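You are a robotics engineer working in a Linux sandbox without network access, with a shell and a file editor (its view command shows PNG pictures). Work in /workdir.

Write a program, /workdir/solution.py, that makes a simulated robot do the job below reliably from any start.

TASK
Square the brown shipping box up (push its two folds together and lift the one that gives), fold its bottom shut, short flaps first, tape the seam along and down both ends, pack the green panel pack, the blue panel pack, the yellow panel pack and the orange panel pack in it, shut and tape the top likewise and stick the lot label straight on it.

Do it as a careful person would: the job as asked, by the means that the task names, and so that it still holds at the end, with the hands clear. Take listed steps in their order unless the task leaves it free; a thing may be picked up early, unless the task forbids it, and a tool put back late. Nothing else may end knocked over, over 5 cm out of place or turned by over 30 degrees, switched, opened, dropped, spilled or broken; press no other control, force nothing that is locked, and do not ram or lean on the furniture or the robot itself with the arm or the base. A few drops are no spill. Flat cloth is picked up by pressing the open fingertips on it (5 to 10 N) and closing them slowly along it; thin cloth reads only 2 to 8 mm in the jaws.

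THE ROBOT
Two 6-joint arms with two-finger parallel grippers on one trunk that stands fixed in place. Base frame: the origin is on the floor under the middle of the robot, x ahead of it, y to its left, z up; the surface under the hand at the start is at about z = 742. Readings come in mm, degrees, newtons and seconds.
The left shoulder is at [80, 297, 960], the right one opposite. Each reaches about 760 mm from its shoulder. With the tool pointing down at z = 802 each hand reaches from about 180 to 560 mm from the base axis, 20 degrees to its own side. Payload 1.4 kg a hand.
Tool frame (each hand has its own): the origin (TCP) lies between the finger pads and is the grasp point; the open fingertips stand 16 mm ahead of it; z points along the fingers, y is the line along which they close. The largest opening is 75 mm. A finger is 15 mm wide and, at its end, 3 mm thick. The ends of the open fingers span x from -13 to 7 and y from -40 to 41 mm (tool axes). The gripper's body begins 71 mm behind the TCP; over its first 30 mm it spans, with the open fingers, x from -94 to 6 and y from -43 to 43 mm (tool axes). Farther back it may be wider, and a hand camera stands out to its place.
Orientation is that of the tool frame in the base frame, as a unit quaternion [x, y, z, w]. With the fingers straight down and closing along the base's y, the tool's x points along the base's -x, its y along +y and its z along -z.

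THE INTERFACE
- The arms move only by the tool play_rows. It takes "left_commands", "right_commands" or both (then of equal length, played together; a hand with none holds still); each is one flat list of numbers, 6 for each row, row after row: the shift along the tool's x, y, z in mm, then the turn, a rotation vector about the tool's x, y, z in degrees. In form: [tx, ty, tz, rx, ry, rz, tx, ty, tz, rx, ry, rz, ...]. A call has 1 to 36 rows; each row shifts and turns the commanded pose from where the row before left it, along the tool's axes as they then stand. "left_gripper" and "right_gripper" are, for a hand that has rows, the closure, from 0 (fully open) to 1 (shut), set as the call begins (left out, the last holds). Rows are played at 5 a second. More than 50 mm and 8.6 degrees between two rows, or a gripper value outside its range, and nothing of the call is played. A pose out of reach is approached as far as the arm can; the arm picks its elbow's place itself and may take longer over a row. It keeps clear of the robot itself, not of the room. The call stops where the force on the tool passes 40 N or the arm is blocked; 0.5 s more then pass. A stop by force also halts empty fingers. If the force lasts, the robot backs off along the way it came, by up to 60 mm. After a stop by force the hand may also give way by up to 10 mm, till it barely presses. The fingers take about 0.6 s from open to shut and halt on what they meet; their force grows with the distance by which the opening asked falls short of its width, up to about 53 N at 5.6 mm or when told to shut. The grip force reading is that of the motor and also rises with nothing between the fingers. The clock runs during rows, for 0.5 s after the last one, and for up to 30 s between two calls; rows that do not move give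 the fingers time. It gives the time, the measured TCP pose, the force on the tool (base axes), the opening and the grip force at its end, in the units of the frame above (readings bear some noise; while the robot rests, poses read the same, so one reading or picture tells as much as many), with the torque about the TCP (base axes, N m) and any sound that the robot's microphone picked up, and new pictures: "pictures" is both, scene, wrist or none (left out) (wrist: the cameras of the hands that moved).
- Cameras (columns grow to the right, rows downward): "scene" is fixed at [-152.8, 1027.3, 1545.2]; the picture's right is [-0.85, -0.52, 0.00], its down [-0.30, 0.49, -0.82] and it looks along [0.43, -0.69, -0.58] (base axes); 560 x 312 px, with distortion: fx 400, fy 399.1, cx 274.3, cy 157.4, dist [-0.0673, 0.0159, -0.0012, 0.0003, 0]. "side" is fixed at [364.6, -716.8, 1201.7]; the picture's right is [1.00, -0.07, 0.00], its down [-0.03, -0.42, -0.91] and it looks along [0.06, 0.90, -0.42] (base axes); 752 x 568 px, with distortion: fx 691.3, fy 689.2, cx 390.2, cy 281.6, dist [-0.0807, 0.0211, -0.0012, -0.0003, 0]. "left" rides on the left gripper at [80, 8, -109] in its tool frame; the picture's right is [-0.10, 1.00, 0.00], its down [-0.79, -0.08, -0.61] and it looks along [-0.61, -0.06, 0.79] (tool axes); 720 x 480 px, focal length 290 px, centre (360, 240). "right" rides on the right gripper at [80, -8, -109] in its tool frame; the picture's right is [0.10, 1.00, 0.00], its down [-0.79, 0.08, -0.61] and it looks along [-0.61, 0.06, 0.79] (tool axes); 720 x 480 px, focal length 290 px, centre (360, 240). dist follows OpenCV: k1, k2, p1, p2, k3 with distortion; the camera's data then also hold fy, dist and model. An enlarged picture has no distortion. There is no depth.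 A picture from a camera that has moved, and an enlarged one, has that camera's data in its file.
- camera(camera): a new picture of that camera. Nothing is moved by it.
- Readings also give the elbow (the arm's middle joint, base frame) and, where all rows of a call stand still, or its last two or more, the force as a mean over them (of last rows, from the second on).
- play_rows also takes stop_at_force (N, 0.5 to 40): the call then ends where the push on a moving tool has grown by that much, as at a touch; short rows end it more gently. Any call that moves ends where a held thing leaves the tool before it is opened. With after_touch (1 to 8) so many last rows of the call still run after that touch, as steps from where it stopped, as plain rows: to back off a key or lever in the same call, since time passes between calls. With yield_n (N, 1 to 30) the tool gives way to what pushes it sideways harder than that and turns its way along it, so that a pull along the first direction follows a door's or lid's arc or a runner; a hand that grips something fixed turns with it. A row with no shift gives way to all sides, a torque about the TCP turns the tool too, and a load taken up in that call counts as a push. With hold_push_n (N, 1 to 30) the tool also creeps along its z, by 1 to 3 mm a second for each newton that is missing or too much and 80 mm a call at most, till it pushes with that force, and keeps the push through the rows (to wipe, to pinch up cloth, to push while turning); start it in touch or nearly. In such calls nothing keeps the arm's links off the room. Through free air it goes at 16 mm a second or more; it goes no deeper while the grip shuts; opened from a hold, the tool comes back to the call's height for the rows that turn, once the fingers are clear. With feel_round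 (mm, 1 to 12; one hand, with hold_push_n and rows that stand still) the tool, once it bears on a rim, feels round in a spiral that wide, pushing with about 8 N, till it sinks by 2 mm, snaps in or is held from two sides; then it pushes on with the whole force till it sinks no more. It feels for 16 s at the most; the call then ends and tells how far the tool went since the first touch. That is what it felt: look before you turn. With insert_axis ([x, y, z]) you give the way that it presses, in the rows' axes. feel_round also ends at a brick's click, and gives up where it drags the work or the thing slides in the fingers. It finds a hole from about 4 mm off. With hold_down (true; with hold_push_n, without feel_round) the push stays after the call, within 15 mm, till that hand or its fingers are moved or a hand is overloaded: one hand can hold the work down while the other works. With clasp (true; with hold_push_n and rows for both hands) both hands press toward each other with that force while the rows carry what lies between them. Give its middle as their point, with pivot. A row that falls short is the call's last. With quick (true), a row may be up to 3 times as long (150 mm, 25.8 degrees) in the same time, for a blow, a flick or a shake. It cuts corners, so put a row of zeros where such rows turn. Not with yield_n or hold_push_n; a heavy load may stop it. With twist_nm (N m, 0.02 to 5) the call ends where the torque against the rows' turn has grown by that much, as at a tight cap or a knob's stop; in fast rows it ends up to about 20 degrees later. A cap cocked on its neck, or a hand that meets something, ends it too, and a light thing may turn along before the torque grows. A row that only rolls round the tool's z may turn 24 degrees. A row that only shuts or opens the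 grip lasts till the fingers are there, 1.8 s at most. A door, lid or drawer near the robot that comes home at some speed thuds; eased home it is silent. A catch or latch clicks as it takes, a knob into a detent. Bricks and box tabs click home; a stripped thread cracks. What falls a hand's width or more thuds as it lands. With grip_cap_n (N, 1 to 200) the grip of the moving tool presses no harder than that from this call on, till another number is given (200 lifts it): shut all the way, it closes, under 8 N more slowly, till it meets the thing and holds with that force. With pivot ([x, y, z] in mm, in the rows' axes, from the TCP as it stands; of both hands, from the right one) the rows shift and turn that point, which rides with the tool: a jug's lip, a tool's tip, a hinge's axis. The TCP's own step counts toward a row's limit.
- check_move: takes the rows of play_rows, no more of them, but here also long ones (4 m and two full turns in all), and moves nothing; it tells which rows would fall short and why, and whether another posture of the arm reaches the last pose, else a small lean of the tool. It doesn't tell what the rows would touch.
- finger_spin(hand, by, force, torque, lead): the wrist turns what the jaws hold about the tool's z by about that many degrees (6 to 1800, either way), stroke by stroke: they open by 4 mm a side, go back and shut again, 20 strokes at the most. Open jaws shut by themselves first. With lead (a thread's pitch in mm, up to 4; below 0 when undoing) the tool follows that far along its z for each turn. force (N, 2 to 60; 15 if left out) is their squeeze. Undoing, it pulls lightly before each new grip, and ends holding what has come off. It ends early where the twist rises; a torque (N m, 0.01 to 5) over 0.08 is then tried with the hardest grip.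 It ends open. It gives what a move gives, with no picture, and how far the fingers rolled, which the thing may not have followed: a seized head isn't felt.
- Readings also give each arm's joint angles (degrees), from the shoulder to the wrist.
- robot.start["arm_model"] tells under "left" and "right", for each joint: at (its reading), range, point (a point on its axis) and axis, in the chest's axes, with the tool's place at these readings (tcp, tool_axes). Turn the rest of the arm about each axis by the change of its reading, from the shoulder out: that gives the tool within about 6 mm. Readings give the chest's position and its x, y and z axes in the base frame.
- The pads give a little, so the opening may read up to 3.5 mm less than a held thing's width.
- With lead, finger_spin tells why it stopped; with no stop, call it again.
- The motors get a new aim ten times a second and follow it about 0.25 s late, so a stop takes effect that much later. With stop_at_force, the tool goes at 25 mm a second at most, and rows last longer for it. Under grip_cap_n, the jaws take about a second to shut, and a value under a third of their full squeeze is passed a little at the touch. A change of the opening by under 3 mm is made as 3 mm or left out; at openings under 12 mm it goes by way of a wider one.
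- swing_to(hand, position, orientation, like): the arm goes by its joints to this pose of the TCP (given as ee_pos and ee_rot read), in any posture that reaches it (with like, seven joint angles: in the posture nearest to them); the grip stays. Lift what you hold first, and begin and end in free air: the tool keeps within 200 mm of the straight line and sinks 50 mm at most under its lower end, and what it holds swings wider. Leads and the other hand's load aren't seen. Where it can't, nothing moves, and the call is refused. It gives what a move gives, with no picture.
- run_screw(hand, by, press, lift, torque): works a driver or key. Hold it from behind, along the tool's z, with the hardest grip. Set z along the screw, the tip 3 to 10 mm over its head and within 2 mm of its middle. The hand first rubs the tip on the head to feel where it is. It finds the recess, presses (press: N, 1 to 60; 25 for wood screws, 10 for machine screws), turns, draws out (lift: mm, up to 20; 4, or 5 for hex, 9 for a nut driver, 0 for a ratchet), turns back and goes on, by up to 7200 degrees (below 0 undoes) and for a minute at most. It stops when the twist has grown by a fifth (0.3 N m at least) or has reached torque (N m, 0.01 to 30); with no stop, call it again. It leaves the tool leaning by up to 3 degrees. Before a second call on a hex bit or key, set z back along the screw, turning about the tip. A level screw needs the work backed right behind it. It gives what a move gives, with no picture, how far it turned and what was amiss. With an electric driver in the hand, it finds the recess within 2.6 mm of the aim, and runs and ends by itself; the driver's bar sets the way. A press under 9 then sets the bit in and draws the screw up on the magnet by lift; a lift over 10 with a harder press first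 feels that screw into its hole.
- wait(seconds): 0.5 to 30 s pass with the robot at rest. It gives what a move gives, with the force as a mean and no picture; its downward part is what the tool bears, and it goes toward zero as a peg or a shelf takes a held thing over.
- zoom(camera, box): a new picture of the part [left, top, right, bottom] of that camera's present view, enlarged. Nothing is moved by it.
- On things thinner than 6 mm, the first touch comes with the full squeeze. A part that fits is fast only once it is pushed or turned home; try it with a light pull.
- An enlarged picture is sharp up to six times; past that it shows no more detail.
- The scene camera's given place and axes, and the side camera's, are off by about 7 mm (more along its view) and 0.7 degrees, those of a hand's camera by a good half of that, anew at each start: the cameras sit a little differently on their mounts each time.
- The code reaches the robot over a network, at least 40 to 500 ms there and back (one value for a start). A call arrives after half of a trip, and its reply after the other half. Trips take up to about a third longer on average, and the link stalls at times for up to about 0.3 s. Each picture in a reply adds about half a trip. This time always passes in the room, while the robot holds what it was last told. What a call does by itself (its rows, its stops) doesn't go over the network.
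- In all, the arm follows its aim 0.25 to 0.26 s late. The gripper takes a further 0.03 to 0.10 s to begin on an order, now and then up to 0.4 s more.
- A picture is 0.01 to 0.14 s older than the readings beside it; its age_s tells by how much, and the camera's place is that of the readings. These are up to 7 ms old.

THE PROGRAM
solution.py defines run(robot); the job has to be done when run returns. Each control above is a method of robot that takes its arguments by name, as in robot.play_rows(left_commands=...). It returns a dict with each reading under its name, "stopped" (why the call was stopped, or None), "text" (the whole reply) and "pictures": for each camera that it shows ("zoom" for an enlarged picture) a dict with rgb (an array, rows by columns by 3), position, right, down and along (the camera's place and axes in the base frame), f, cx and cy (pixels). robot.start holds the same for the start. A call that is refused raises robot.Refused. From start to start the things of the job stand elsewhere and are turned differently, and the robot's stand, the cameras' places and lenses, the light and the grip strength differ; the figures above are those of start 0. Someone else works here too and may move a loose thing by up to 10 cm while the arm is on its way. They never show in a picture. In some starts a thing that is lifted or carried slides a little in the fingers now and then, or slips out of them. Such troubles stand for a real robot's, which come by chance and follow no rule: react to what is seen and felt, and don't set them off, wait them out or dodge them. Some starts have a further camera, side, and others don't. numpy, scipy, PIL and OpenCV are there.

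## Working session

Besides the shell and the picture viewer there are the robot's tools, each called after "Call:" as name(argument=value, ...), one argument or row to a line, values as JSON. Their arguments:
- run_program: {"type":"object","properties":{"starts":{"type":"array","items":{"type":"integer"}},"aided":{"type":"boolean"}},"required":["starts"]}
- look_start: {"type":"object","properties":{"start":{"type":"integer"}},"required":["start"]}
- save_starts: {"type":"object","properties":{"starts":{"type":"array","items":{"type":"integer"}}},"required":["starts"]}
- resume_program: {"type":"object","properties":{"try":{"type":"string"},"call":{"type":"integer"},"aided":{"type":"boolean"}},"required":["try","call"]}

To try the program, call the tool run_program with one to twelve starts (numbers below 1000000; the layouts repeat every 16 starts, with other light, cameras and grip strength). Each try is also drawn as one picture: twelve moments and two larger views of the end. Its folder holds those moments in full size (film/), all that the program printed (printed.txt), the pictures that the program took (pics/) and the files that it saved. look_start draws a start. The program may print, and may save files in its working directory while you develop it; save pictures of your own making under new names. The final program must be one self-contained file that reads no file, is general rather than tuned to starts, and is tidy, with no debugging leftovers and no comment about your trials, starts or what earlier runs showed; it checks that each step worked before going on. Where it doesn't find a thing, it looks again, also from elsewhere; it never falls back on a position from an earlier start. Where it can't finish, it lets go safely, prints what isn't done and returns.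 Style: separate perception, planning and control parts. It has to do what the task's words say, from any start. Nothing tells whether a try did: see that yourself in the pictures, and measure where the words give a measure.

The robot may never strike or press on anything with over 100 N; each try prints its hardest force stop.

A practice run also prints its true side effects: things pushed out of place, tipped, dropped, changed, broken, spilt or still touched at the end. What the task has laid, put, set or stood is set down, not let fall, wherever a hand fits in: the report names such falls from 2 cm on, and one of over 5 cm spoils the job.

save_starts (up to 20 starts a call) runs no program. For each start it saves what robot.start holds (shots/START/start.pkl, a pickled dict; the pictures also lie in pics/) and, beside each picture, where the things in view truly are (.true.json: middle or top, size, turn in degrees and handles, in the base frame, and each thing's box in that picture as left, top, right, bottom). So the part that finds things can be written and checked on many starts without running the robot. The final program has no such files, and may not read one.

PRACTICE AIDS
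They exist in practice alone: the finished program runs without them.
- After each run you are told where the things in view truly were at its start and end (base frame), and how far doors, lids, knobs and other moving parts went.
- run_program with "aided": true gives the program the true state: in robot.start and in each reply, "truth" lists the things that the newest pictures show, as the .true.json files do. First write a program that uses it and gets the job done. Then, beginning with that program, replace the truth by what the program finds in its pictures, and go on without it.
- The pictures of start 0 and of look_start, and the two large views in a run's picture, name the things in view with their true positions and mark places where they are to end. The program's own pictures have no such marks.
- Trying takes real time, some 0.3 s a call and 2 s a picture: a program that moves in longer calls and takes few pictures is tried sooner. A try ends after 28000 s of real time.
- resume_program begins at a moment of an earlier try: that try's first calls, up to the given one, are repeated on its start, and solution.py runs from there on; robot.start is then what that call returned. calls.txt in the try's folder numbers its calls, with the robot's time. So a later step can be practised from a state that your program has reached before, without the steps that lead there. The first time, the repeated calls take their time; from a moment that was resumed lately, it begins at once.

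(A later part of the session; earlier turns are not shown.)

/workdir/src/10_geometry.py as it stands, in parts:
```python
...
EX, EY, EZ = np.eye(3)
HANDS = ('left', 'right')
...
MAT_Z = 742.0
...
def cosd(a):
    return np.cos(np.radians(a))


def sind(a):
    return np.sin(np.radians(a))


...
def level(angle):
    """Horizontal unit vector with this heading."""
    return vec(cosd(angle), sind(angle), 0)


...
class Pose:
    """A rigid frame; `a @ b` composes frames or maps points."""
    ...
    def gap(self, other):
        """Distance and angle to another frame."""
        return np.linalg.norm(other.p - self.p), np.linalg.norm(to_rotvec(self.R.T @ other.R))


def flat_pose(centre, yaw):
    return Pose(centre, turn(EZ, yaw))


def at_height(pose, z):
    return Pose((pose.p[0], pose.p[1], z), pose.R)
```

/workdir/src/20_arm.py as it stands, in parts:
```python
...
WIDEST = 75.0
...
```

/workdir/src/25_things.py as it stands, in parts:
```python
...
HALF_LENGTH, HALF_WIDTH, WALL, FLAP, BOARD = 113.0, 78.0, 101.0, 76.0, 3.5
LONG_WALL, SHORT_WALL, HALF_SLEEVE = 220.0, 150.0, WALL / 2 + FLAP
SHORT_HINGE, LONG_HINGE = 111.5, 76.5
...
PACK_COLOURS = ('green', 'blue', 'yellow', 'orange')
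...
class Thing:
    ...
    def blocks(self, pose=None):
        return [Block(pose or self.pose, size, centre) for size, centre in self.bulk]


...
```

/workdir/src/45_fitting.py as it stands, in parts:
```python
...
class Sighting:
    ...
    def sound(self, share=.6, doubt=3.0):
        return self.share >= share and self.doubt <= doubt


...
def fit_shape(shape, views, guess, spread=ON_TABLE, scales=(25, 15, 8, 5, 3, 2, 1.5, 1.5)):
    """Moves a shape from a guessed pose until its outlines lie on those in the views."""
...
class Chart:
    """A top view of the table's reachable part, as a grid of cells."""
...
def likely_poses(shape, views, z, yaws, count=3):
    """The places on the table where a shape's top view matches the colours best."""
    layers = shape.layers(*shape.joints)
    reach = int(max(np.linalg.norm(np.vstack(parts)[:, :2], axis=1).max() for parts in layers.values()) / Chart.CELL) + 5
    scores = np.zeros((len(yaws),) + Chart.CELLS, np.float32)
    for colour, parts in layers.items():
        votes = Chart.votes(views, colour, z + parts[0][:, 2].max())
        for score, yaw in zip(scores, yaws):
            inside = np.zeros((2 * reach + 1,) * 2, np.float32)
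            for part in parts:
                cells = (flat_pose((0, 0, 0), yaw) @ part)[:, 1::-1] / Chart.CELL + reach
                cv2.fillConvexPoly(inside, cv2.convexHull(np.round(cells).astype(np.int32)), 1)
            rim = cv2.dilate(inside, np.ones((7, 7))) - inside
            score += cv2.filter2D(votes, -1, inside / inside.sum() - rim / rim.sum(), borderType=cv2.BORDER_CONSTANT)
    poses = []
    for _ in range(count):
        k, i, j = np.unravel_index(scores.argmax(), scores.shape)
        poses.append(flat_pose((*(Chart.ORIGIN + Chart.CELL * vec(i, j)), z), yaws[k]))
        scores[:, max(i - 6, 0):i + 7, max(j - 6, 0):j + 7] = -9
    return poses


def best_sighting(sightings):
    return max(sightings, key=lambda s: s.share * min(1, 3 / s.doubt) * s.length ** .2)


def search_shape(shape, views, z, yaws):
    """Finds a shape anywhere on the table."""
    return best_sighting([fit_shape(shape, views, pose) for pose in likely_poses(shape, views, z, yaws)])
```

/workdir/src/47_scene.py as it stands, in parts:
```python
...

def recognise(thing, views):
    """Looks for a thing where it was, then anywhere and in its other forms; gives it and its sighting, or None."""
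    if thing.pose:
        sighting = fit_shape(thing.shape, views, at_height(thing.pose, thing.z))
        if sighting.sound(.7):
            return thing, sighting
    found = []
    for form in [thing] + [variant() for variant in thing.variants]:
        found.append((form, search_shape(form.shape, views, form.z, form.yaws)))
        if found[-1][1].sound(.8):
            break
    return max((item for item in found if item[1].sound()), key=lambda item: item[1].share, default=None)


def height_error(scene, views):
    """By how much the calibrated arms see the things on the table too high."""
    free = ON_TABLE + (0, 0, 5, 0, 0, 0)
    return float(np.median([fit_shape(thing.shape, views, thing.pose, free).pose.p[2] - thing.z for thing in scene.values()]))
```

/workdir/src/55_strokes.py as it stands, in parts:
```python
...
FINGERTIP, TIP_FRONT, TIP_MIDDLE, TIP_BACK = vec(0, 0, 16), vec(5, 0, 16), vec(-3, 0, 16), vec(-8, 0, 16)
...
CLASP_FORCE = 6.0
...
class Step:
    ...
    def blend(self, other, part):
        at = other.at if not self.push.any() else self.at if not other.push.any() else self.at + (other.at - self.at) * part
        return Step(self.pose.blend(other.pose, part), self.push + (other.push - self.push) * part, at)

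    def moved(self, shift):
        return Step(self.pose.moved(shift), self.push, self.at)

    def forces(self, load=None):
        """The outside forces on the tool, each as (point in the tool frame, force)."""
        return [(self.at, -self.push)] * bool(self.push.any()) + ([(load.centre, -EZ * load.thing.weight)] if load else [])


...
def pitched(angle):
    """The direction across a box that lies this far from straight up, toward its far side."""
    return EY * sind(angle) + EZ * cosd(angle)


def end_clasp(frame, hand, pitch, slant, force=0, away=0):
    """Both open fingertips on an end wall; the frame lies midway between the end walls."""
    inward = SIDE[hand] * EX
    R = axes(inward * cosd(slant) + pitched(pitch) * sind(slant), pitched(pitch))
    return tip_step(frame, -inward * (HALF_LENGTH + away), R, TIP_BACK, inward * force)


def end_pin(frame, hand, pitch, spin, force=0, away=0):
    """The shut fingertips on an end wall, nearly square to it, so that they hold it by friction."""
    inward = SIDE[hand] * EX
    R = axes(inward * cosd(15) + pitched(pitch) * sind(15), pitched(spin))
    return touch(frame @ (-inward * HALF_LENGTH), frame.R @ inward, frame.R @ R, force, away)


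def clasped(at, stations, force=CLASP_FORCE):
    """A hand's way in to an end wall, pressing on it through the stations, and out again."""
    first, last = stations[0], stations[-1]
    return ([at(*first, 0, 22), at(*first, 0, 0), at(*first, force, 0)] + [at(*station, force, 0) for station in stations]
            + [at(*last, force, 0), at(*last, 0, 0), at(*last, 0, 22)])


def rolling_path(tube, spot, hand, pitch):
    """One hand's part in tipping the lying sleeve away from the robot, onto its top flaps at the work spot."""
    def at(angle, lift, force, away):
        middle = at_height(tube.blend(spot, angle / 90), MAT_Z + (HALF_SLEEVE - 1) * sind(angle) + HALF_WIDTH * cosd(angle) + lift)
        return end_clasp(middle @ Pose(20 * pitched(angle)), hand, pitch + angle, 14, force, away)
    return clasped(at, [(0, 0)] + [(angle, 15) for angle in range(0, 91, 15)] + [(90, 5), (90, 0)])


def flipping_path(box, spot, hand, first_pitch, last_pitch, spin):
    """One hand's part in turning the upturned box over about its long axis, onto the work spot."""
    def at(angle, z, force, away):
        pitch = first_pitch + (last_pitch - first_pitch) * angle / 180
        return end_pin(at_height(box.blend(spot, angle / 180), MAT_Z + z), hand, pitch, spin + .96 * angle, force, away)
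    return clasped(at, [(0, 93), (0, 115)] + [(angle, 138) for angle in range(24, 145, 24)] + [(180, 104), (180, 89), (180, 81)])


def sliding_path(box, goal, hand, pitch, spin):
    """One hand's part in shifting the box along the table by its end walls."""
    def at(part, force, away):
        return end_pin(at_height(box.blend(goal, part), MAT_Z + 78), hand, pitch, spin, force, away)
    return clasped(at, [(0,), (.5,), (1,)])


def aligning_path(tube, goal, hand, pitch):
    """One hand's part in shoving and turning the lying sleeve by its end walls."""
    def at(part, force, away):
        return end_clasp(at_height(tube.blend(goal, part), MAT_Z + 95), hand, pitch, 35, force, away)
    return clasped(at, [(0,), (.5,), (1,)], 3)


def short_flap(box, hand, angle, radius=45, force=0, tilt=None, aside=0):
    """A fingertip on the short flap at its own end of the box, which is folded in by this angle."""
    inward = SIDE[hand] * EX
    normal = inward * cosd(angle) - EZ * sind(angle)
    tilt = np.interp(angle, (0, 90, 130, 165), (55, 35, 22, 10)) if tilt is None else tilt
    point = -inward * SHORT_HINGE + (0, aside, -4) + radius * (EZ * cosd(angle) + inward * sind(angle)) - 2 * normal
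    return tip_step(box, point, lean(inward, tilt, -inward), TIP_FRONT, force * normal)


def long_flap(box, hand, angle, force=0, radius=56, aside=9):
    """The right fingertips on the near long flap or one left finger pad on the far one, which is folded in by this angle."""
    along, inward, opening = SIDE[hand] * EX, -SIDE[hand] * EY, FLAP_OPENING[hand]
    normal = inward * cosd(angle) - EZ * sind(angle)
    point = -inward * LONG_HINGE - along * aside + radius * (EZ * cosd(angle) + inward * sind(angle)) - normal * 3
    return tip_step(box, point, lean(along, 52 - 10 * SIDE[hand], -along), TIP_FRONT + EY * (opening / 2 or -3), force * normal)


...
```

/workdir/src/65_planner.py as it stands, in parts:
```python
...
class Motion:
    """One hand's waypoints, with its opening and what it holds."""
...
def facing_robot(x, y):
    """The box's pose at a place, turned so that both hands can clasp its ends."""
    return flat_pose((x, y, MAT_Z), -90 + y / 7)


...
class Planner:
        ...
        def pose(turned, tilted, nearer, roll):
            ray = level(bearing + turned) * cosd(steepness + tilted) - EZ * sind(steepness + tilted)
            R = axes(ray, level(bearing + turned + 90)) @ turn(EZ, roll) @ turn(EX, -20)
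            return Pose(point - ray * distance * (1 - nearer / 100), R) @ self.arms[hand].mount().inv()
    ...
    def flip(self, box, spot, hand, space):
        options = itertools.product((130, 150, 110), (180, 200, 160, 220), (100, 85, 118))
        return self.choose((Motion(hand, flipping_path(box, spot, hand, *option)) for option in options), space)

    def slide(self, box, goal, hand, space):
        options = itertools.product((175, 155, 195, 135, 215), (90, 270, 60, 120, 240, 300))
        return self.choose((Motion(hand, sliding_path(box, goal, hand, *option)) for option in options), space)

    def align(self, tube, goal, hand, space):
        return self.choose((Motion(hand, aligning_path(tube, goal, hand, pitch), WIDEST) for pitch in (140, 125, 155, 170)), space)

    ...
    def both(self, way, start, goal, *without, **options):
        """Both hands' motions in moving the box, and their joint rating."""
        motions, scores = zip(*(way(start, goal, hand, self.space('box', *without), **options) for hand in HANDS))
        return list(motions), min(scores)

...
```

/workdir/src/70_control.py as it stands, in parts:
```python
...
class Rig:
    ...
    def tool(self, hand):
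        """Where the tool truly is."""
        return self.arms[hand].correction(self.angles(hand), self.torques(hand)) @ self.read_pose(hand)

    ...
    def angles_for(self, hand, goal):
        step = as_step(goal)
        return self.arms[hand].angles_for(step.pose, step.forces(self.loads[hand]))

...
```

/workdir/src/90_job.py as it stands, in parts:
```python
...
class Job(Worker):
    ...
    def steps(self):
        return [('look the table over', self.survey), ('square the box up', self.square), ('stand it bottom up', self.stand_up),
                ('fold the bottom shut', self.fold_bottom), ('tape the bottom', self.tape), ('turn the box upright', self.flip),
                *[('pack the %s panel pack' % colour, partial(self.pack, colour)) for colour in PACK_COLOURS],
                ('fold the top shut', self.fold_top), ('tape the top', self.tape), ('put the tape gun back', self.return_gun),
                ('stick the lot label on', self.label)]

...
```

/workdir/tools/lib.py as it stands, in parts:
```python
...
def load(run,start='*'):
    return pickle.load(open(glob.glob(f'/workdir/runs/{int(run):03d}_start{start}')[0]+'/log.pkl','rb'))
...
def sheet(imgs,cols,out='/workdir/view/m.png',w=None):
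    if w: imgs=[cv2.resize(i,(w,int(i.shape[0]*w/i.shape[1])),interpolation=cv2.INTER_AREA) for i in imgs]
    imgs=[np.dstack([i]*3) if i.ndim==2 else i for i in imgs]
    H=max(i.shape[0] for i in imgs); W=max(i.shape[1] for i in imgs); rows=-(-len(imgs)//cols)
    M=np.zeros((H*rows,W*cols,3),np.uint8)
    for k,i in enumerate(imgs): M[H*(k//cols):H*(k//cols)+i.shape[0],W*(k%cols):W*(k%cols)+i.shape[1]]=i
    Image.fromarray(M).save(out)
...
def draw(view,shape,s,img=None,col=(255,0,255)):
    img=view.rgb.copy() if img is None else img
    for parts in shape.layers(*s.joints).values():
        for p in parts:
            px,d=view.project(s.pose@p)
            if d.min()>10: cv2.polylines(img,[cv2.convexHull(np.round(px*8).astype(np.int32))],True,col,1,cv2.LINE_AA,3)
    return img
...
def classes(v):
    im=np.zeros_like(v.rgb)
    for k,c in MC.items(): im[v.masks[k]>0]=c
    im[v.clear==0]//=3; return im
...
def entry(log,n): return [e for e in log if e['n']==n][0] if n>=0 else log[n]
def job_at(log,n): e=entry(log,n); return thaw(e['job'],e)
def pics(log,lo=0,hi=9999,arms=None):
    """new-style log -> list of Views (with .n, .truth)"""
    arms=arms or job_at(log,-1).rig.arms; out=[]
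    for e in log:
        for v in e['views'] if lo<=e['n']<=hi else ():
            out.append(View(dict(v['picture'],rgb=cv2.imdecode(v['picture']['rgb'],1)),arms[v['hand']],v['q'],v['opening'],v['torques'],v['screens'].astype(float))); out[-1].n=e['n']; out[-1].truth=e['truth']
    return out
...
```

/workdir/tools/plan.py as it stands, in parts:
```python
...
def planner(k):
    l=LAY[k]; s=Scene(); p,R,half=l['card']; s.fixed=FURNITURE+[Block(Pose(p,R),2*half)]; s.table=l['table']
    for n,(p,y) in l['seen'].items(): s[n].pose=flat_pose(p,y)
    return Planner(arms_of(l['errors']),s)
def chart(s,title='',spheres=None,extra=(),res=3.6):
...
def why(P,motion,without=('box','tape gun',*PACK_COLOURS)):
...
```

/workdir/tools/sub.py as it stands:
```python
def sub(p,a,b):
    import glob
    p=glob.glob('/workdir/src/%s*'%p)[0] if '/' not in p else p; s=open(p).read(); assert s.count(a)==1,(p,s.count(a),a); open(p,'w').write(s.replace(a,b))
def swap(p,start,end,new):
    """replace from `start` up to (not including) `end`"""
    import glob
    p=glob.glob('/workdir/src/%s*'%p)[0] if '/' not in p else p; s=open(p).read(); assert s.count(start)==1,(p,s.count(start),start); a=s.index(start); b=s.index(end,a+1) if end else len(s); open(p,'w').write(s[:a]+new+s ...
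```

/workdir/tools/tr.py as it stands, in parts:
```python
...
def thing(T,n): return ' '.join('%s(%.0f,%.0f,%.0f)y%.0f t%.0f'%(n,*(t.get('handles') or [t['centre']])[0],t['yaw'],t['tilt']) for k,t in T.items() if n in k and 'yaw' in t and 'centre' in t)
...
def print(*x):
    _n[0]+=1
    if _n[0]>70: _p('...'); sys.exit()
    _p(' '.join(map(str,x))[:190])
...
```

```bash
cd /workdir && cat > /tmp/e.py <<'E'
exec(open('/workdir/tools/sub.py').read())
sub('55','force=0, radius=56, aside=9):','force=0, radius=None, aside=9):')
sub('55','''    normal = inward * cosd(angle) - EZ * sind(angle)
    point = -inward * LONG_HINGE''','''    normal = inward * cosd(angle) - EZ * sind(angle)
    radius = radius or (61 if opening else np.interp(angle, (40, 90), (56, 48)))
    point = -inward * LONG_HINGE''')
E
python3 /tmp/e.py; cat > /tmp/f.py <<'E'
exec(open('/workdir/tools/lib.py').read())
L=load(70,62); V=pics(L,137,140); j=job_at(L,139); t=j.scene['box']; print(t.pose.p,t.pose.yaw,t.shape.joints)
s=fit_shape(t.shape,V,t.pose); print(s.pose.p,s.pose.yaw,s.joints,s.share,s.doubt)
ims=[draw(v,t.shape,s) for v in V]+[classes(v) for v in V]
for f in [t]+[v() for v in t.variants]:
    for p in likely_poses(f.shape,V,f.z,f.yaws):
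        s=fit_shape(f.shape,V,p); print(p.p,p.yaw,'->',s.pose.p,round(s.pose.yaw),s.joints,round(s.share,2),round(s.doubt,1))
sheet(ims,2,w=560)
E
python3 /tmp/f.py
```

```text
[410.5  -6.  919. ] -89.24393349780374 [ 0. 80. 80. 48. 48.]
[442.4   5.5 918.9] -84.30675445735213 [ 1.8 78.4 79.4 52.  71.9] 0.33089518234543935 1.199547931236071
[456.  76. 919.] 8.0 -> [471.4  59.5 917.9] 8 [-0.7 80.8 80.1 53.8 56.2] 0.31 1.3
[428.  72. 919.] 8.0 -> [448.   64.3 918.1] 2 [ 0.3 79.8 83.4 52.3 69.6] 0.15 1.9
[444. -72. 919.] 2.0 -> [447.  -55.  918.9] -3 [-0.5 80.  79.9 40.7 48.8] 0.14 2.6
[456.  76. 919.] 8.0 -> [474.8  40.5 918.4] 10 [-1.5 -0.3 -1.6 14.1  1.6] 0.34 2.7
[428.  72. 919.] 8.0 -> [460.6  64.7 919. ] -12 [-0.2  0.4 28.1 10.3  0.3] 0.1 4.3
[444. -72. 919.] 2.0 -> [445.7 -69.  918.8] 0 [ 0.7  0.  13.5 -0.8 -4.1] 0.12 2.6
[456.  76. 919.] 8.0 -> [471.3  60.5 918.5] 9 [-0.1 74.8 61.1 53.7 53.8] 0.31 1.5
[428.  72. 919.] 8.0 -> [451.3  58.7 918.9] 6 [ 1.1 68.7 74.3 57.  71.9] 0.11 2.6
[444. -72. 919.] 2.0 -> [447.1 -55.  918.8] -3 [-0.4 69.9 69.8 40.7 48.9] 0.14 2.4
[456.  76. 919.] 8.0 -> [471.5  60.8 918.5] 9 [ 0.1 90.  90.  92.8 89.1] 0.37 1.3
[428.  72. 919.] 8.0 -> [442.8  56.7 918.7] 8 [ 0.4 90.  90.  75.4 90.6] 0.13 2.4
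[436. -76. 919.] -10.0 -> [438.9 -69.9 919.5] -11 [-2.6 90.  90.  87.9 69.7] 0.15 2.8
```

View /workdir/view/m.png

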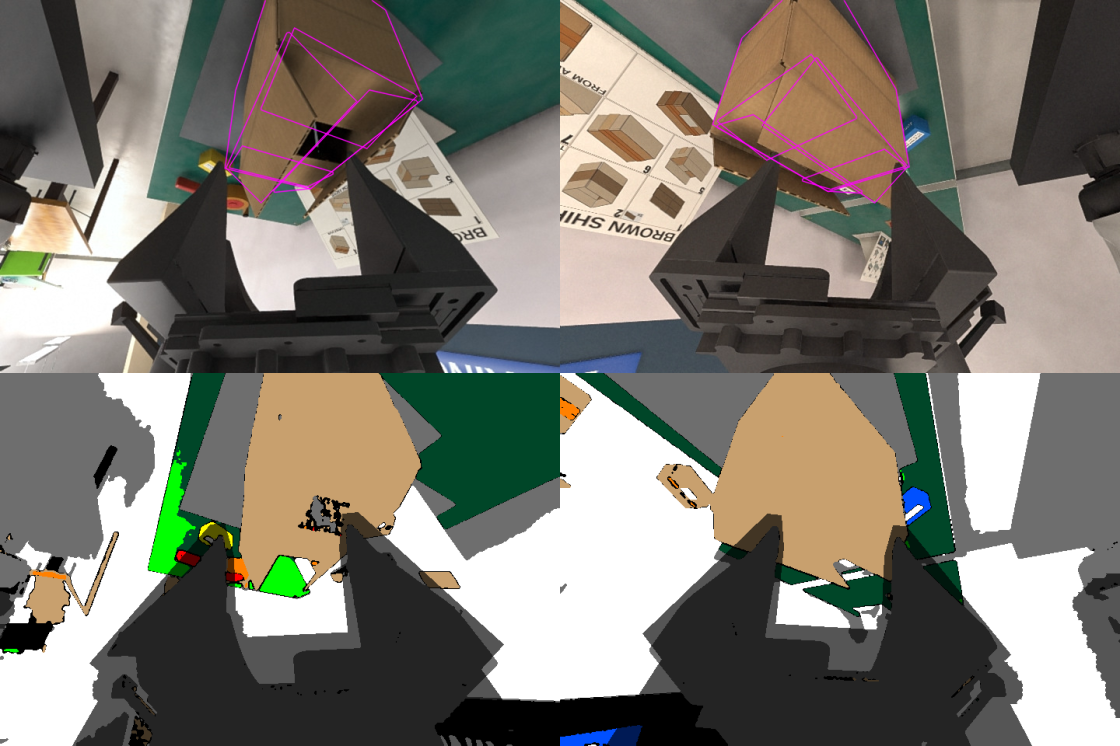

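```bash
cd /workdir && cat > /tmp/e.py <<'E'
exec(open('/workdir/tools/sub.py').read())
sub('45',"""        votes = Chart.votes(views, colour, z + parts[0][:, 2].max())
""","""        low, high = np.percentile(parts[0][:, 2], (0, 100)) + z
        votes = np.min([Chart.votes(views, colour, height) for height in ((low, high) if high - low > 90 else (high,))], axis=0)
""")
swap('47','def recognise(','def height_error','''def recognise(thing, views):
    """Looks for a thing where it was, then anywhere and in its other forms; gives it and its sighting, or None."""
    guesses, found = [], []
    if thing.pose:
        sighting = fit_shape(thing.shape, views, at_height(thing.pose, thing.z))
        if sighting.sound(.8):
            return thing, sighting
        guesses, found = [sighting.pose], [(thing, sighting)]
    for form in [thing] + [variant() for variant in thing.variants]:
        found.append((form, search_shape(form.shape, views, form.z, form.yaws, guesses)))
        if found[-1][1].sound(.8):
            break
    return max((item for item in found if item[1].sound()), key=lambda item: item[1].share + .05 * (item[0] is thing), default=None)


''')
swap('45','def search_shape(',None,'''def search_shape(shape, views, z, yaws, guesses=()):
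    """Finds a shape anywhere on the table."""
    poses = [at_height(guess, z) for guess in guesses] + likely_poses(shape, views, z, yaws)
    sighting = best_sighting([fit_shape(shape, views, pose) for pose in poses])
    return best_sighting([sighting, fit_shape(shape, views, sighting.pose)])


''')
E
python3 /tmp/e.py; cat > tools/boxtest.py <<'E'
exec(open('/workdir/tools/lib.py').read())
rnd=np.random.default_rng(1); ok=n=0
for run,st in ((70,62),(70,59),(68,44),(68,46)):
    L=load(run,st)
    for i,e in enumerate(L[:-1]):
        if e['views'] and 'watch_box' in e['where'] and e['step']>=1:
            V=pics(L,e['n'],e['n']); t=job_at(L,e['n']-1).scene['box']; r=job_at(L,e['n']+1).scene['box']; T=L[i+1]['truth']
            if (run,st,e['n'])==(70,62,139): r.pose=flat_pose((452,3,919),-76)
            t.pose=flat_pose(r.pose.p+rnd.uniform(40,100)*level(rnd.uniform(0,360)),r.pose.yaw+rnd.uniform(-25,25))
            t0=time.time(); f=recognise(t,V); n+=1
            g=f and f[1].pose.gap(r.pose); good=f and g[0]<7 and g[1]<3; ok+=bool(good)
            if not good: print(run,st,e['n'],e['step'],len(V),g,f and (f[1].joints,round(f[1].share,2)),r.joints,'%.1fs'%(time.time()-t0))
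print(ok,n)
E
python3 tools/boxtest.py
```

```text
70 59 116 2 2 None None [ 0.2 -2.8 -2.4  5.7 -3.9] 1.8s
70 59 148 3 2 (np.float64(35.863663039167704), np.float64(12.422336030705484)) (array([ 0.3, 80.6, 81. , 32. , 38.6]), np.float64(0.86)) [ 0. 80. 80. 48. 48.] 0.5s
68 44 352 8 1 None None [-0.1 -3.6 -1.6  0.8  0. ] 1.6s
68 44 360 8 1 (np.float64(212.47937768131706), np.float64(12.615419001472075)) (array([ 0.5, 90. , 88.2, 79.2, 92. ]), np.float64(0.64)) [ 0.6 -4.5 -3.4  0.5 -6.7] 1.5s
68 44 387 9 1 (np.float64(179.91166287576573), np.float64(9.522196352439016)) (array([ 0.3,  0. ,  0. ,  1.3, -2. ]), np.float64(0.67)) [-0.3 -3.6 -7.4  1.3 -0.3] 1.5s
68 44 407 10 2 None None [-2.8 -3.8 -3.7  1.8 -0.6] 1.7s
68 46 94 2 2 None None [ 0.1 -3.3 -3.   1.6 -2.8] 1.7s
68 46 213 5 2 (np.float64(60.901558416603905), np.float64(4.0297365223395545)) (array([-2.2, -2. , -4.1,  3.3, -2.9]), np.float64(0.97)) [0. 0. 0. 0. 0.] 0.5s
68 46 291 7 1 (np.float64(165.55013542692018), np.float64(90.53318508589899)) (array([ 0.4, 90. , 87.2, 83.9, 86.1]), np.float64(0.6)) [-2.1 -0.  -1.5  1.8 -1.7] 1.5s
68 46 319 8 1 (np.float64(199.87946954490857), np.float64(10.158524289765)) (array([ 1.8, 19. ,  0. ,  1.7, 12.4]), np.float64(0.64)) [-1.8 -2.2 -4.7  1.3 -1.4] 1.6s
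68 46 364 9 1 None None [-1.8 -2.2 -6.7  0.3 -2.3] 1.5s
68 46 384 10 2 None None [-2.9 -0.8 -5.4  2.4 -1.6] 1.7s
68 46 404 10 2 (np.float64(29.668798911870216), np.float64(3.1706588405786307)) (array([-0.8, 14. , 16.9,  6.6, 17.7]), np.float64(0.8)) [ 0. 70. 70. 48. 48.] 1.9s
48 61
```

```bash
cd /workdir && cat > /tmp/e.py <<'E'
exec(open('/workdir/tools/sub.py').read())
swap('47','def recognise(','def height_error','''def recognise(thing, views):
    """Looks for a thing where it was, then round about, anywhere and in its other forms; gives it and its sighting, or None."""
    guesses, found = [], []
    if thing.pose:
        sighting = fit_shape(thing.shape, views, at_height(thing.pose, thing.z))
        if sighting.sound(.8):
            return thing, sighting
        guesses = [sighting.pose] + [thing.pose.moved(70 * level(bearing)) for bearing in range(0, 360, 60)]
        found = [(thing, sighting)]
    for form in [thing] + [variant() for variant in thing.variants]:
        found.append((form, search_shape(form.shape, views, form.z, form.yaws, guesses)))
        if found[-1][1].sound(.8):
            break

    def trust(item):
        return item[1].share - .04 * (item[0] is not thing) - (.1 if thing.pose and thing.pose.gap(item[1].pose)[0] > 120 else 0)
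    return max((item for item in found if item[1].sound() and trust(item) > .6), key=trust, default=None)


''')
E
python3 /tmp/e.py; python3 tools/boxtest.py
```

```text
70 59 148 3 2 (np.float64(35.863663039167704), np.float64(12.422336030705484)) (array([ 0.3, 80.6, 81. , 32. , 38.6]), np.float64(0.86)) [ 0. 80. 80. 48. 48.] 0.8s
68 46 213 5 2 (np.float64(60.901558416603905), np.float64(4.0297365223395545)) (array([-2.2, -2. , -4.1,  3.3, -2.9]), np.float64(0.97)) [0. 0. 0. 0. 0.] 0.8s
68 46 404 10 2 (np.float64(29.668798911870216), np.float64(3.1706588405786307)) (array([-0.8, 14. , 16.9,  6.6, 17.7]), np.float64(0.8)) [ 0. 70. 70. 48. 48.] 3.0s
58 61
```

```bash
cd /workdir && python3 tools/tr.py 68 46 @5 @5 -t box | cut -c1-170; cat tools/dryall.sh; cat /tmp/ws.py 2>/dev/null | head -30
```

```text
192 454s tape>watch_box    mid(410,5,868)y-44 t90 w87 B93/93/90/90 T1/-0/0/2
       see box [410.4  -2.1 920. ] -44.5 [ 1.7 90.  90.  89.8 93.2] share 0.99 doubt 0.45
       STEP 5 turn the box upright
       need turn the box 18.75
197 468s turn_box>perform>confirm_box    
       conf [412.6  -0.5 919.9] -44.4 [ 2.3 90.  90.  89.4 88.6] share 0.85 doubt 0.56
198 474s flip>turn_box>perform LR   mid(404,3,868)y-90 t90 w87 B93/93/90/90 T1/-0/0/2
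203 485s turn_box>see_box>watch_box    
       see box [402.5  -6.1 920.5] -89.7 [-0.2 90.  90.  89.  91.5] share 0.97 doubt 0.76 | need turn the box over 14.24
207 496s move_box>perform>confirm_box    
       conf [401.8  -4.7 920.5] -89.6 [-1.8 90.  90.  91.8 90.3] share 0.68 doubt 1.02
208 505s flip>move_box>perform LR   mid(330,6,879)y-90 t90 w87 B91/92/90/90 T1/-0/0/1
209 508s flip>move_box>perform LR   mid(301,10,831)y-90 t90 w87 B91/91/90/90 T1/-0/0/1
213 520s see_box>watch_box>look LR   mid(352,14,794)y-94 t90 w87 B91/91/90/90 T1/-0/0/1
214 520s flip>see_box>watch_box    
       see box NOT FOUND
238 550s see_box>find>look_around    
       see box [353.3   8.  845.4] -93.8 [-3.  -1.3 -2.   0.9  0.3] share 0.97 doubt 0.34
       STEP 6 pack the green panel pack
       need grip the green pack 14.93
#!/bin/bash
# dry-run layouts in two processes
L=${@:-0 1 2 3 4 5 6 7 8 9 10 11 12 13 14 15}
echo $L | tr ' ' '\n' | OMP_NUM_THREADS=1 OPENBLAS_NUM_THREADS=1 xargs -P2 -I{} sh -c 'python3 /workdir/tools/dry.py {} > /tmp/dry_{}.txt 2>&1'
for k in $L; do cat /tmp/dry_$k.txt | cut -c1-150 | awk '{k=$0; sub(/^\[[0-9]+\]/,"",k); if(!(k in s)){s[k]=1; print}}' | grep -v "persist:\|^\[[0-9]*\] \['" | tail -9; done
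exec(open('/workdir/tools/plan.py').read())
names='rollL rollR flipL flipR botL botR tapeB topL topR tapeT packL packR'.split()
ims=[]
for k in (0,2,3,4,7,8,13):
    P=planner(k); res=[]
    for x,y in itertools.product((350,365,380,395,410,425),(20,0,-20,-40,-60,-80)):
        spot=facing_robot(x,y); ws=[why(P,m) for m in P.work_at(spot)]; ins=P.scene.inset([spot.p])-80
        res.append((min(ins,min(ws)[0]),x,y,' '.join('%s %.0f %s;'%(n,*w) for n,w in zip(names,ws) if w[0]<8)+(' inset %.0f'%ins if ins<8 else '')))
    print(k,'feeder',(P.scene['lot label'].pose@(0,38,0))[:2],'card',(P.scene.fixed[2].pose@(-28,0,-165))[:2],round(P.scene.fixed[2].pose.yaw))
    for r in sorted(res)[::-1][:3]: print('   %.0f %d %d %s'%r)
    ims.append(chart(P.scene,k))
sheet(ims,3)
```

```bash
cd /workdir && cat > /tmp/ch.py <<'E'
exec(open('/workdir/tools/plan.py').read())
sheet([chart(planner(k).scene,k,res=4.0) for k in range(16)],4)
for k in range(16):
    s=planner(k).scene; b=s['lot label'].blocks()[0].pose; print(k,b.p[:2].round(),round(b.yaw),end=' | ')
E
python3 /tmp/ch.py
```

```text
0 [437. 434.] -84 | 1 [544. 411.] -90 | 2 [426. 315.] -93 | 3 [431. 252.] -85 | 4 [468. 294.] -97 | 5 [492. 374.] -66 | 6 [600. 263.] -67 | 7 [528. 225.] -74 | 8 [492. 316.] -57 | 9 [397. 427.] -121 | 10 [559. 421.] -47 | 11 [489. 397.] -83 | 12 [532. 382.] -100 | 13 [437. 340.] -69 | 14 [583. 322.] -83 | 15 [415. 380.] -74 | 
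```

View /workdir/view/m.png

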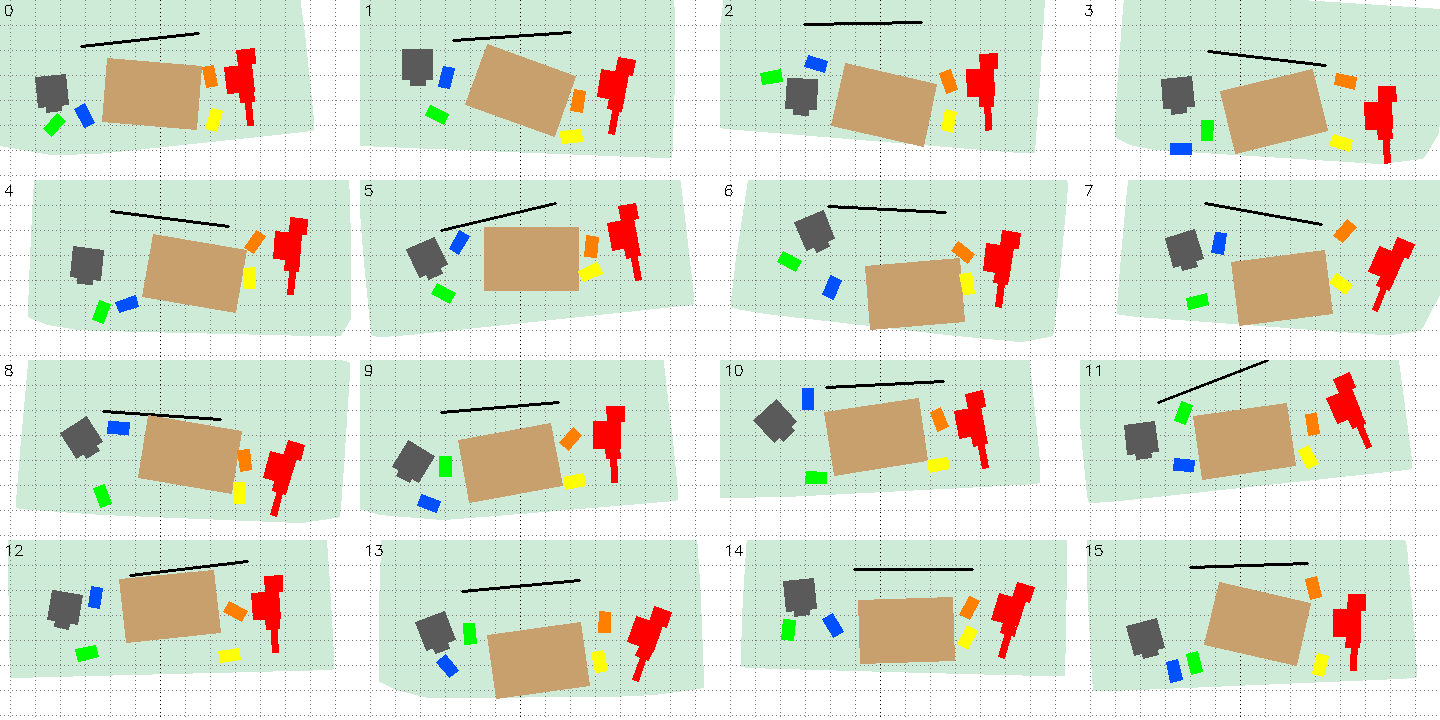

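```bash
cd /workdir && cat > /tmp/fl.py <<'E'
exec(open('/workdir/tools/lib.py').read())
for d in sorted(glob.glob('/workdir/runs/0[67]*')):
    if int(d.split('/')[-1][:3])<int(sys.argv[1]) or not os.path.exists(d+'/log.pkl'): continue
    L=pickle.load(open(d+'/log.pkl','rb'))
    for i,e in enumerate(L):
        if e.get('step')==5 and (e['where'][-2:]==['move_box','perform'] or L[i-1]['where'][-2:]==['move_box','perform'] or i+1<len(L) and L[i+1]['where'][-2:]==['move_box','perform']):
            T=e['truth']; c=lambda n:np.array(T['box'+n]['centre']); mid=(c('')+c(' back wall'))/2; v=c(' back wall')-c('')
            print(d[-11:],e['n'],e['where'][-1],mid,'rot %.0f'%np.degrees(np.arctan2(v[2],v[0])),[ (np.round(e[h+'_ee_pos']),np.round(e[h+'_force'])) for h in HANDS],'fresh' if 'box' in e['fresh'] else '')
E
python3 /tmp/fl.py 64 | sed 's/array//g'; ls runs/068_start46/film
```

```text
068_start44 259 confirm_box [398.5  -1.  868. ] rot 0 [(([403., 151., 836.]), ([-0.,  0.,  1.])), (([ 397., -153.,  839.]), ([-0.,  0.,  0.]))] fresh
068_start44 260 perform [423.5  -1.  832. ] rot -157 [(([408., 128., 868.]), ([ 2.,  9., -2.])), (([ 403., -128.,  865.]), ([-1., -7.,  0.]))] fresh
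068_start44 261 perform [412.5  -1.  794. ] rot 180 [(([410., 150., 831.]), ([-1., -1.,  1.])), (([ 403., -150.,  830.]), ([ 1.,  0., -1.]))] fresh
068_start44 262 travel [412.5  -1.  794. ] rot 180 [(([ 361.,   92., 1014.]), ([ 1., -0.,  0.])), (([ 403., -149.,  830.]), ([-1.,  1., -1.]))] fresh
068_start46 207 confirm_box [403.5   3.  868. ] rot 0 [(([396., 151., 844.]), ([0., 0., 0.])), (([ 415., -154.,  821.]), ([ 1., -0.,  0.]))] 
068_start46 208 perform [330.    5.5 879. ] rot 75 [(([400., 130., 864.]), ([-2.,  6., -0.])), (([ 417., -124.,  866.]), ([-1., -7., -1.]))] 
068_start46 209 perform [301.   10.5 831. ] rot -125 [(([398., 152., 828.]), ([-1., -1., -0.])), (([ 421., -145.,  832.]), ([-3.,  2.,  2.]))] 
068_start46 210 travel [301.   10.5 831. ] rot -125 [(([ 352.,   89., 1015.]), ([-1.,  2., -2.])), (([ 421., -145.,  832.]), ([0., 1., 1.]))] 
00_0s.png
01_221s.png
02_541s.png
03_645s.png
04_721s.png
05_796s.png
06_893s.png
07_911s.png
08_927s.png
09_941s.png
10_961s.png
11_972s.png
```

```bash
cd /workdir && cat > /tmp/g.py <<'E'
exec(open('/workdir/tools/lib.py').read())
for st,ns in ((46,(207,208,209,213)),(44,(259,260,261))):
  L=load(68,st); print(job_at(L,ns[0]).spot.p)
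  for n in ns:
    e=entry(L,n); j=job_at(L,n); print(n,[(k[4:],e['truth'][k]['centre']) for k in e['fresh'] if k in('box left wall','box back wall','box','box left bottom flap','box left top flap')],[(j.rig.tool(h)@TIP_MIDDLE) for h in HANDS])
E
python3 /tmp/g.py | sed 's/array//g'
```

```text
[410.   0. 742.]
207 [('left wall', [403.0, 115.0, 868.0]), ('left top flap', [403.0, 114.0, 784.0]), ('left bottom flap', [401.0, 77.0, 913.0]), ('back wall', [480.0, 0.0, 868.0])] [([404.7, 132.8, 835.8]), ([ 405.8, -141.3,  836. ])]
208 [('left wall', [392.0, 118.0, 837.0]), ('left top flap', [449.0, 117.0, 900.0]), ('left bottom flap', [361.0, 80.0, 802.0]), ('back wall', [333.0, 5.0, 890.0])] [([411.7, 114.4, 858.2]), ([ 409.5, -111.5,  862. ])]
209 [('left wall', [359.0, 125.0, 794.0]), ('left top flap', [359.0, 125.0, 879.0]), ('left bottom flap', [358.0, 87.0, 748.0]), ('back wall', [275.0, 15.0, 794.0])] [([409.8, 136.2, 824.7]), ([ 411.1, -133. ,  826. ])]
213 [('', [429.0, 12.0, 794.0]), ('left top flap', [359.0, 125.0, 879.0]), ('left wall', [359.0, 125.0, 794.0]), ('back wall', [275.0, 15.0, 794.0]), ('left bottom flap', [358.0, 87.0, 748.0])] [([360.3,  85. , 997.7]), ([ 366.6,  -74.1, 1000.5])]
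[410.   0. 742.]
259 [('', [322.0, 2.0, 868.0]), ('left wall', [398.0, 111.0, 868.0]), ('left top flap', [398.0, 111.0, 784.0]), ('left bottom flap', [397.0, 73.0, 915.0]), ('back wall', [475.0, -4.0, 868.0])] [([402., 136., 838.]), ([ 397.4, -137.3,  835.9])]
260 [('', [494.0, -1.0, 862.0]), ('left wall', [428.0, 111.0, 835.0]), ('left top flap', [395.0, 110.0, 913.0]), ('left bottom flap', [446.0, 73.0, 792.0]), ('back wall', [353.0, -1.0, 802.0])] [([411.2, 113.3, 863.5]), ([ 406.1, -111.9,  861.8])]
261 [('', [489.0, -2.0, 794.0]), ('left wall', [418.0, 111.0, 794.0]), ('left top flap', [418.0, 110.0, 879.0]), ('left bottom flap', [418.0, 72.0, 748.0]), ('back wall', [336.0, 0.0, 794.0])] [([411.2, 135.2, 825.2]), ([ 406.5, -133.1,  827. ])]
```

```bash
cd /workdir && cat > /tmp/e.py <<'E'
exec(open('/workdir/tools/sub.py').read())
swap('55','def clasped(','def sliding_path(','''def clasped(at, stations, force=CLASP_FORCE):
    """A hand's way in to an end wall, pressing on it through the stations, and out again."""
    first, last = stations[0], stations[-1]
    return ([at(*first, 0, 20).moved(EZ * 15), at(*first, 0, 4), at(*first, force / 3, 0)] + [at(*station, force, 0) for station in stations]
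            + [at(*last, force / 3, 0), at(*last, 0, 4), at(*last, 0, 20).moved(EZ * 15)])


def rolling_path(tube, spot, hand, pitch):
    """One hand's part in tipping the lying sleeve away from the robot, onto its top flaps at the work spot."""
    def at(angle, lift, force, away):
        middle = at_height(tube.blend(spot, angle / 90), MAT_Z + (HALF_SLEEVE - 1) * sind(angle) + HALF_WIDTH * cosd(angle) + lift)
        return end_clasp(middle @ Pose(26 * pitched(angle - 38)), hand, pitch + angle, 14, force, away)
    return clasped(at, [(0, 0)] + [(angle, 15) for angle in range(0, 91, 15)] + [(90, 5), (90, 1)])


def flipping_path(box, spot, hand, first_pitch, last_pitch, spin):
    """One hand's part in turning the upturned box over about its long axis, onto the work spot."""
    def at(angle, z, force, away):
        pitch = first_pitch + (last_pitch - first_pitch) * angle / 180
        return end_pin(at_height(box.blend(spot, angle / 180), MAT_Z + z), hand, pitch, spin + .97 * angle, force, away)
    return clasped(at, [(0, 95), (0, 118)] + [(angle, 152) for angle in range(24, 145, 24)] + [(180, 110), (180, 92), (180, 85)], 11)


''')
swap('55','def sliding_path(','def aligning_path(','')
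swap('65','    def slide(','    def align(','')
sub('65','(130, 150, 110), (180, 200, 160, 220), (100, 85, 118)','(150, 130, 175, 110), (180, 200, 160, 220, 140), (92, 105, 118, 80)')
E
python3 /tmp/e.py; cp /tmp/ws.py tools/ws.py; time python3 tools/ws.py
```

```text
0 feeder [437.3 434.5] card [642.3  80.5] 6
   9 425 20 
   8 410 0 
   7 410 20 rollL 7 reach;
2 feeder [425.6 314.8] card [709.7  70. ] 1
   4 395 -40 rollL 4 label/cam@0; botL 7 reach; tapeT 6 trunk/body@4;
   0 380 -40 rollL 4 label/cam@0; rollR 5 reach; tapeT 0 trunk/cam@4;
   -1 380 -60 rollR -1 reach; flipR 3 reach; botL 2 reach; tapeT -0 trunk/cam@4;
3 feeder [431.  251.7] card [ 567.8 -106.2] -7
   -13 395 -60 rollL -13 label/cam@1; rollR 4 reach; flipL 7 label/cam@1; botL -2 reach; tapeT 6 trunk/body@4;
   -13 410 -40 rollL -13 label/cam@1; flipL -1 label/body@15; botL 3 reach;
   -13 425 -20 rollL -13 label/cam@1; flipL -10 label/body@15; botL 6 reach; tapeT 5 card/load@0;
4 feeder [468. 294.] card [645.9 -37.8] -7
   -4 380 -40 rollL -4 label/cam@0; rollR 1 reach; flipR 5 reach; tapeT -0 trunk/cam@4;
   -5 410 -40 rollL -5 label/cam@1; flipL 5 reach; botL -5 reach;
   -5 395 -40 rollL -5 label/cam@1; rollR 6 reach; flipL 8 reach; tapeT 6 trunk/body@4;
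7 feeder [527.9 225.1] card [666.4 -92.2] -10
   1 380 20 flipL 4 label/fing@15; tapeT 1 trunk/cam@4;
   -5 395 20 flipL -5 label/fing@15; tapeT 7 trunk/body@4;
   -8 380 0 flipL -8 label/body@13; tapeT 1 trunk/cam@4;
8 feeder [492.3 315.8] card [580.5  -6.3] -4
   1 395 -40 rollL 1 label/cam@0; botL 1 reach; tapeT 6 trunk/body@4;
   -1 380 -40 rollL -1 label/cam@0; rollR 1 reach; tapeT -0 trunk/cam@4;
   -10 380 -20 rollL -10 label/cam@0; flipL 7 label/cam@1; tapeT 0 trunk/cam@4;
13 feeder [437.  339.8] card [617.8  -2.7] 5
   5 395 -20 rollL 5 label/cam@0; tapeT 6 trunk/body@4;
   0 380 -20 rollL 1 label/cam@0; rollR 5 reach; tapeT 0 trunk/cam@4;
   0 425 0 rollL 0 label/cam@1; botL 1 reach;
real	2m21.955s
user	2m19.155s
sys	0m0.113s
```

```bash
cd /workdir && cat > /tmp/r.py <<'E'
exec(open('/workdir/tools/plan.py').read())
for k,x,y in ((3,395,-60),(3,410,-45),(4,395,-40)):
    P=planner(k); spot=facing_robot(x,y)
    for p in (76,82,88,94,100,106,112):
        m=Motion('left',rolling_path(spot,spot,'left',p),WIDEST)
        print(k,x,y,p,'%.0f %s'%why(P,m),'| end %.0f %s'%why(P,Motion('left',m.steps[8:],WIDEST)),P.arms['left'].angles_for(m.steps[3].pose,m.steps[3].forces())[0],P.arms['left'].angles_for(m.steps[-4].pose,m.steps[-4].forces())[0])
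E
python3 /tmp/r.py
```

```text
3 395 -60 76 -136 reach | end -3 label/cam@6 [  15.6   69.6  137.5 -131.5   16.5  -93. ] [ 14.4  28.7 115.6   2.5  12.4 -73.9]
3 395 -60 82 -116 reach | end -5 label/cam@6 [  15.6   66.2  140.1 -126.4   16.6  -91.3] [ 14.3  30.5 111.1  10.7  11.9 -73.5]
3 395 -60 88 -99 reach | end -5 label/cam@6 [  15.6   62.5  142.3 -120.7   16.6  -89.6] [ 14.2  32.7 106.5  19.   11.5 -73.3]
3 395 -60 94 -79 reach | end -5 label/cam@6 [  15.6   58.7  144.2 -114.3   16.5  -87.9] [ 14.1  35.2 101.6  27.3  11.1 -73.2]
3 395 -60 100 -58 reach | end -4 label/cam@6 [  15.6   54.6  145.5 -107.4   16.4  -86.1] [ 14.   38.1  96.5  35.6  10.7 -73.2]
3 395 -60 106 -35 reach | end -3 label/cam@4 [ 15.6  50.6 146.4 -99.8  16.2 -84.5] [ 14.   41.3  91.1  44.2  10.3 -73.5]
3 395 -60 112 -13 label/cam@1 | end -1 label/cam@4 [ 15.5  46.5 146.7 -91.8  16.  -82.8] [ 13.9  44.8  85.6  52.7   9.9 -73.9]
3 410 -45 76 -136 reach | end -3 label/cam@6 [  12.8   69.6  137.2 -131.6   15.9  -92.7] [ 11.8  29.1 114.7   4.5  12.1 -75.5]
3 410 -45 82 -116 reach | end -5 label/cam@6 [  12.8   66.2  139.9 -126.3   16.   -91.1] [ 11.7  30.9 110.2  12.9  11.7 -75.1]
3 410 -45 88 -98 reach | end -5 label/cam@6 [  12.9   62.5  142.1 -120.4   16.   -89.5] [ 11.6  33.2 105.5  21.2  11.4 -75. ]
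3 410 -45 94 -78 reach | end -5 label/cam@6 [  12.9   58.6  143.9 -113.9   15.8  -88. ] [ 11.5  35.8 100.5  29.5  11.  -74.9]
3 410 -45 100 -56 reach | end -4 label/cam@4 [  12.8   54.5  145.3 -106.8   15.7  -86.4] [ 11.5  38.7  95.3  37.9  10.6 -75. ]
3 410 -45 106 -33 reach | end -3 label/cam@4 [ 12.8  50.4 146.1 -99.   15.6 -84.8] [ 11.4  42.   89.9  46.5  10.3 -75.3]
3 410 -45 112 -13 label/cam@1 | end -1 label/cam@6 [ 12.8  46.4 146.4 -90.8  15.4 -83.4] [ 11.3  45.6  84.3  55.    9.9 -75.7]
4 395 -40 76 -137 reach | end 3 label/cam@6 [  13.    70.8  138.5 -131.9   17.1  -96.8] [ 11.7  27.3 118.3   2.6  12.8 -77.1]
4 395 -40 82 -118 reach | end 2 label/cam@6 [  13.1   67.5  141.2 -126.9   17.2  -95. ] [ 11.6  29.  113.9  10.8  12.3 -76.7]
4 395 -40 88 -101 reach | end 2 label/cam@6 [  13.1   63.8  143.5 -121.3   17.2  -93.2] [ 11.5  31.1 109.4  19.   11.9 -76.4]
4 395 -40 94 -81 reach | end 2 label/cam@6 [  13.1   59.9  145.4 -115.1   17.1  -91.5] [ 11.5  33.5 104.7  27.2  11.5 -76.3]
4 395 -40 100 -61 reach | end 2 label/cam@6 [  13.1   55.8  146.8 -108.2   17.   -89.7] [ 11.4  36.3  99.7  35.5  11.1 -76.4]
4 395 -40 106 -38 reach | end 3 label/cam@6 [  13.    51.6  147.8 -100.7   16.8  -88. ] [ 11.3  39.5  94.6  43.9  10.6 -76.6]
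4 395 -40 112 -14 reach | end 5 label/cam@6 [ 13.   47.5 148.2 -92.6  16.6 -86.3] [ 11.2  42.9  89.2  52.3  10.3 -77. ]
```

```bash
cd /workdir && cat > /tmp/r.py <<'E'
exec(open('/workdir/tools/plan.py').read())
for k,sx,sy in ((3,395,-55),(4,395,-40),(7,380,20)):
  P=planner(k); spot=facing_robot(sx,sy); res=[]
  for x,y,dy in itertools.product((350,375,400,425,450),(30,0,-30,-60,-90,-120),(0,)):
    tube=flat_pose((x,y,MAT_Z),facing_robot(x,y).yaw+dy)
    ms,s=P.both(P.roll,tube,spot,'tape gun',*PACK_COLOURS); res.append((round(s),x,y,dy,['%.0f %s'%why(P,m) for m in ms]))
  print(k); [print('  ',r) for r in sorted(res)[::-1][:5]]
E
python3 /tmp/r.py
```

```text
3
   (5, 450, -90, 0, ['5 label/cam@12', '20 reach'])
   (5, 450, -120, 0, ['5 label/cam@12', '17 reach'])
   (5, 425, -90, 0, ['5 label/cam@12', '10 reach'])
   (4, 425, -120, 0, ['5 label/cam@12', '4 reach'])
   (3, 450, -60, 0, ['3 label/cam@1', '20 reach'])
4
   (10, 450, -90, 0, ['10 label/cam@14', '20 reach'])
   (10, 450, -120, 0, ['10 label/cam@14', '16 reach'])
   (9, 425, -90, 0, ['10 label/cam@14', '9 reach'])
   (6, 425, -120, 0, ['10 label/cam@14', '6 reach'])
   (6, 400, -60, 0, ['6 label/cam@0', '6 reach'])
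7
   (19, 450, -120, 0, ['20 reach', '19 reach'])
   (15, 400, 30, 0, ['15 reach', '20 reach'])
   (8, 425, 30, 0, ['8 label/cam@2', '20 reach'])
   (6, 375, 0, 0, ['10 reach', '6 reach'])
   (4, 425, -120, 0, ['20 reach', '4 reach'])
```

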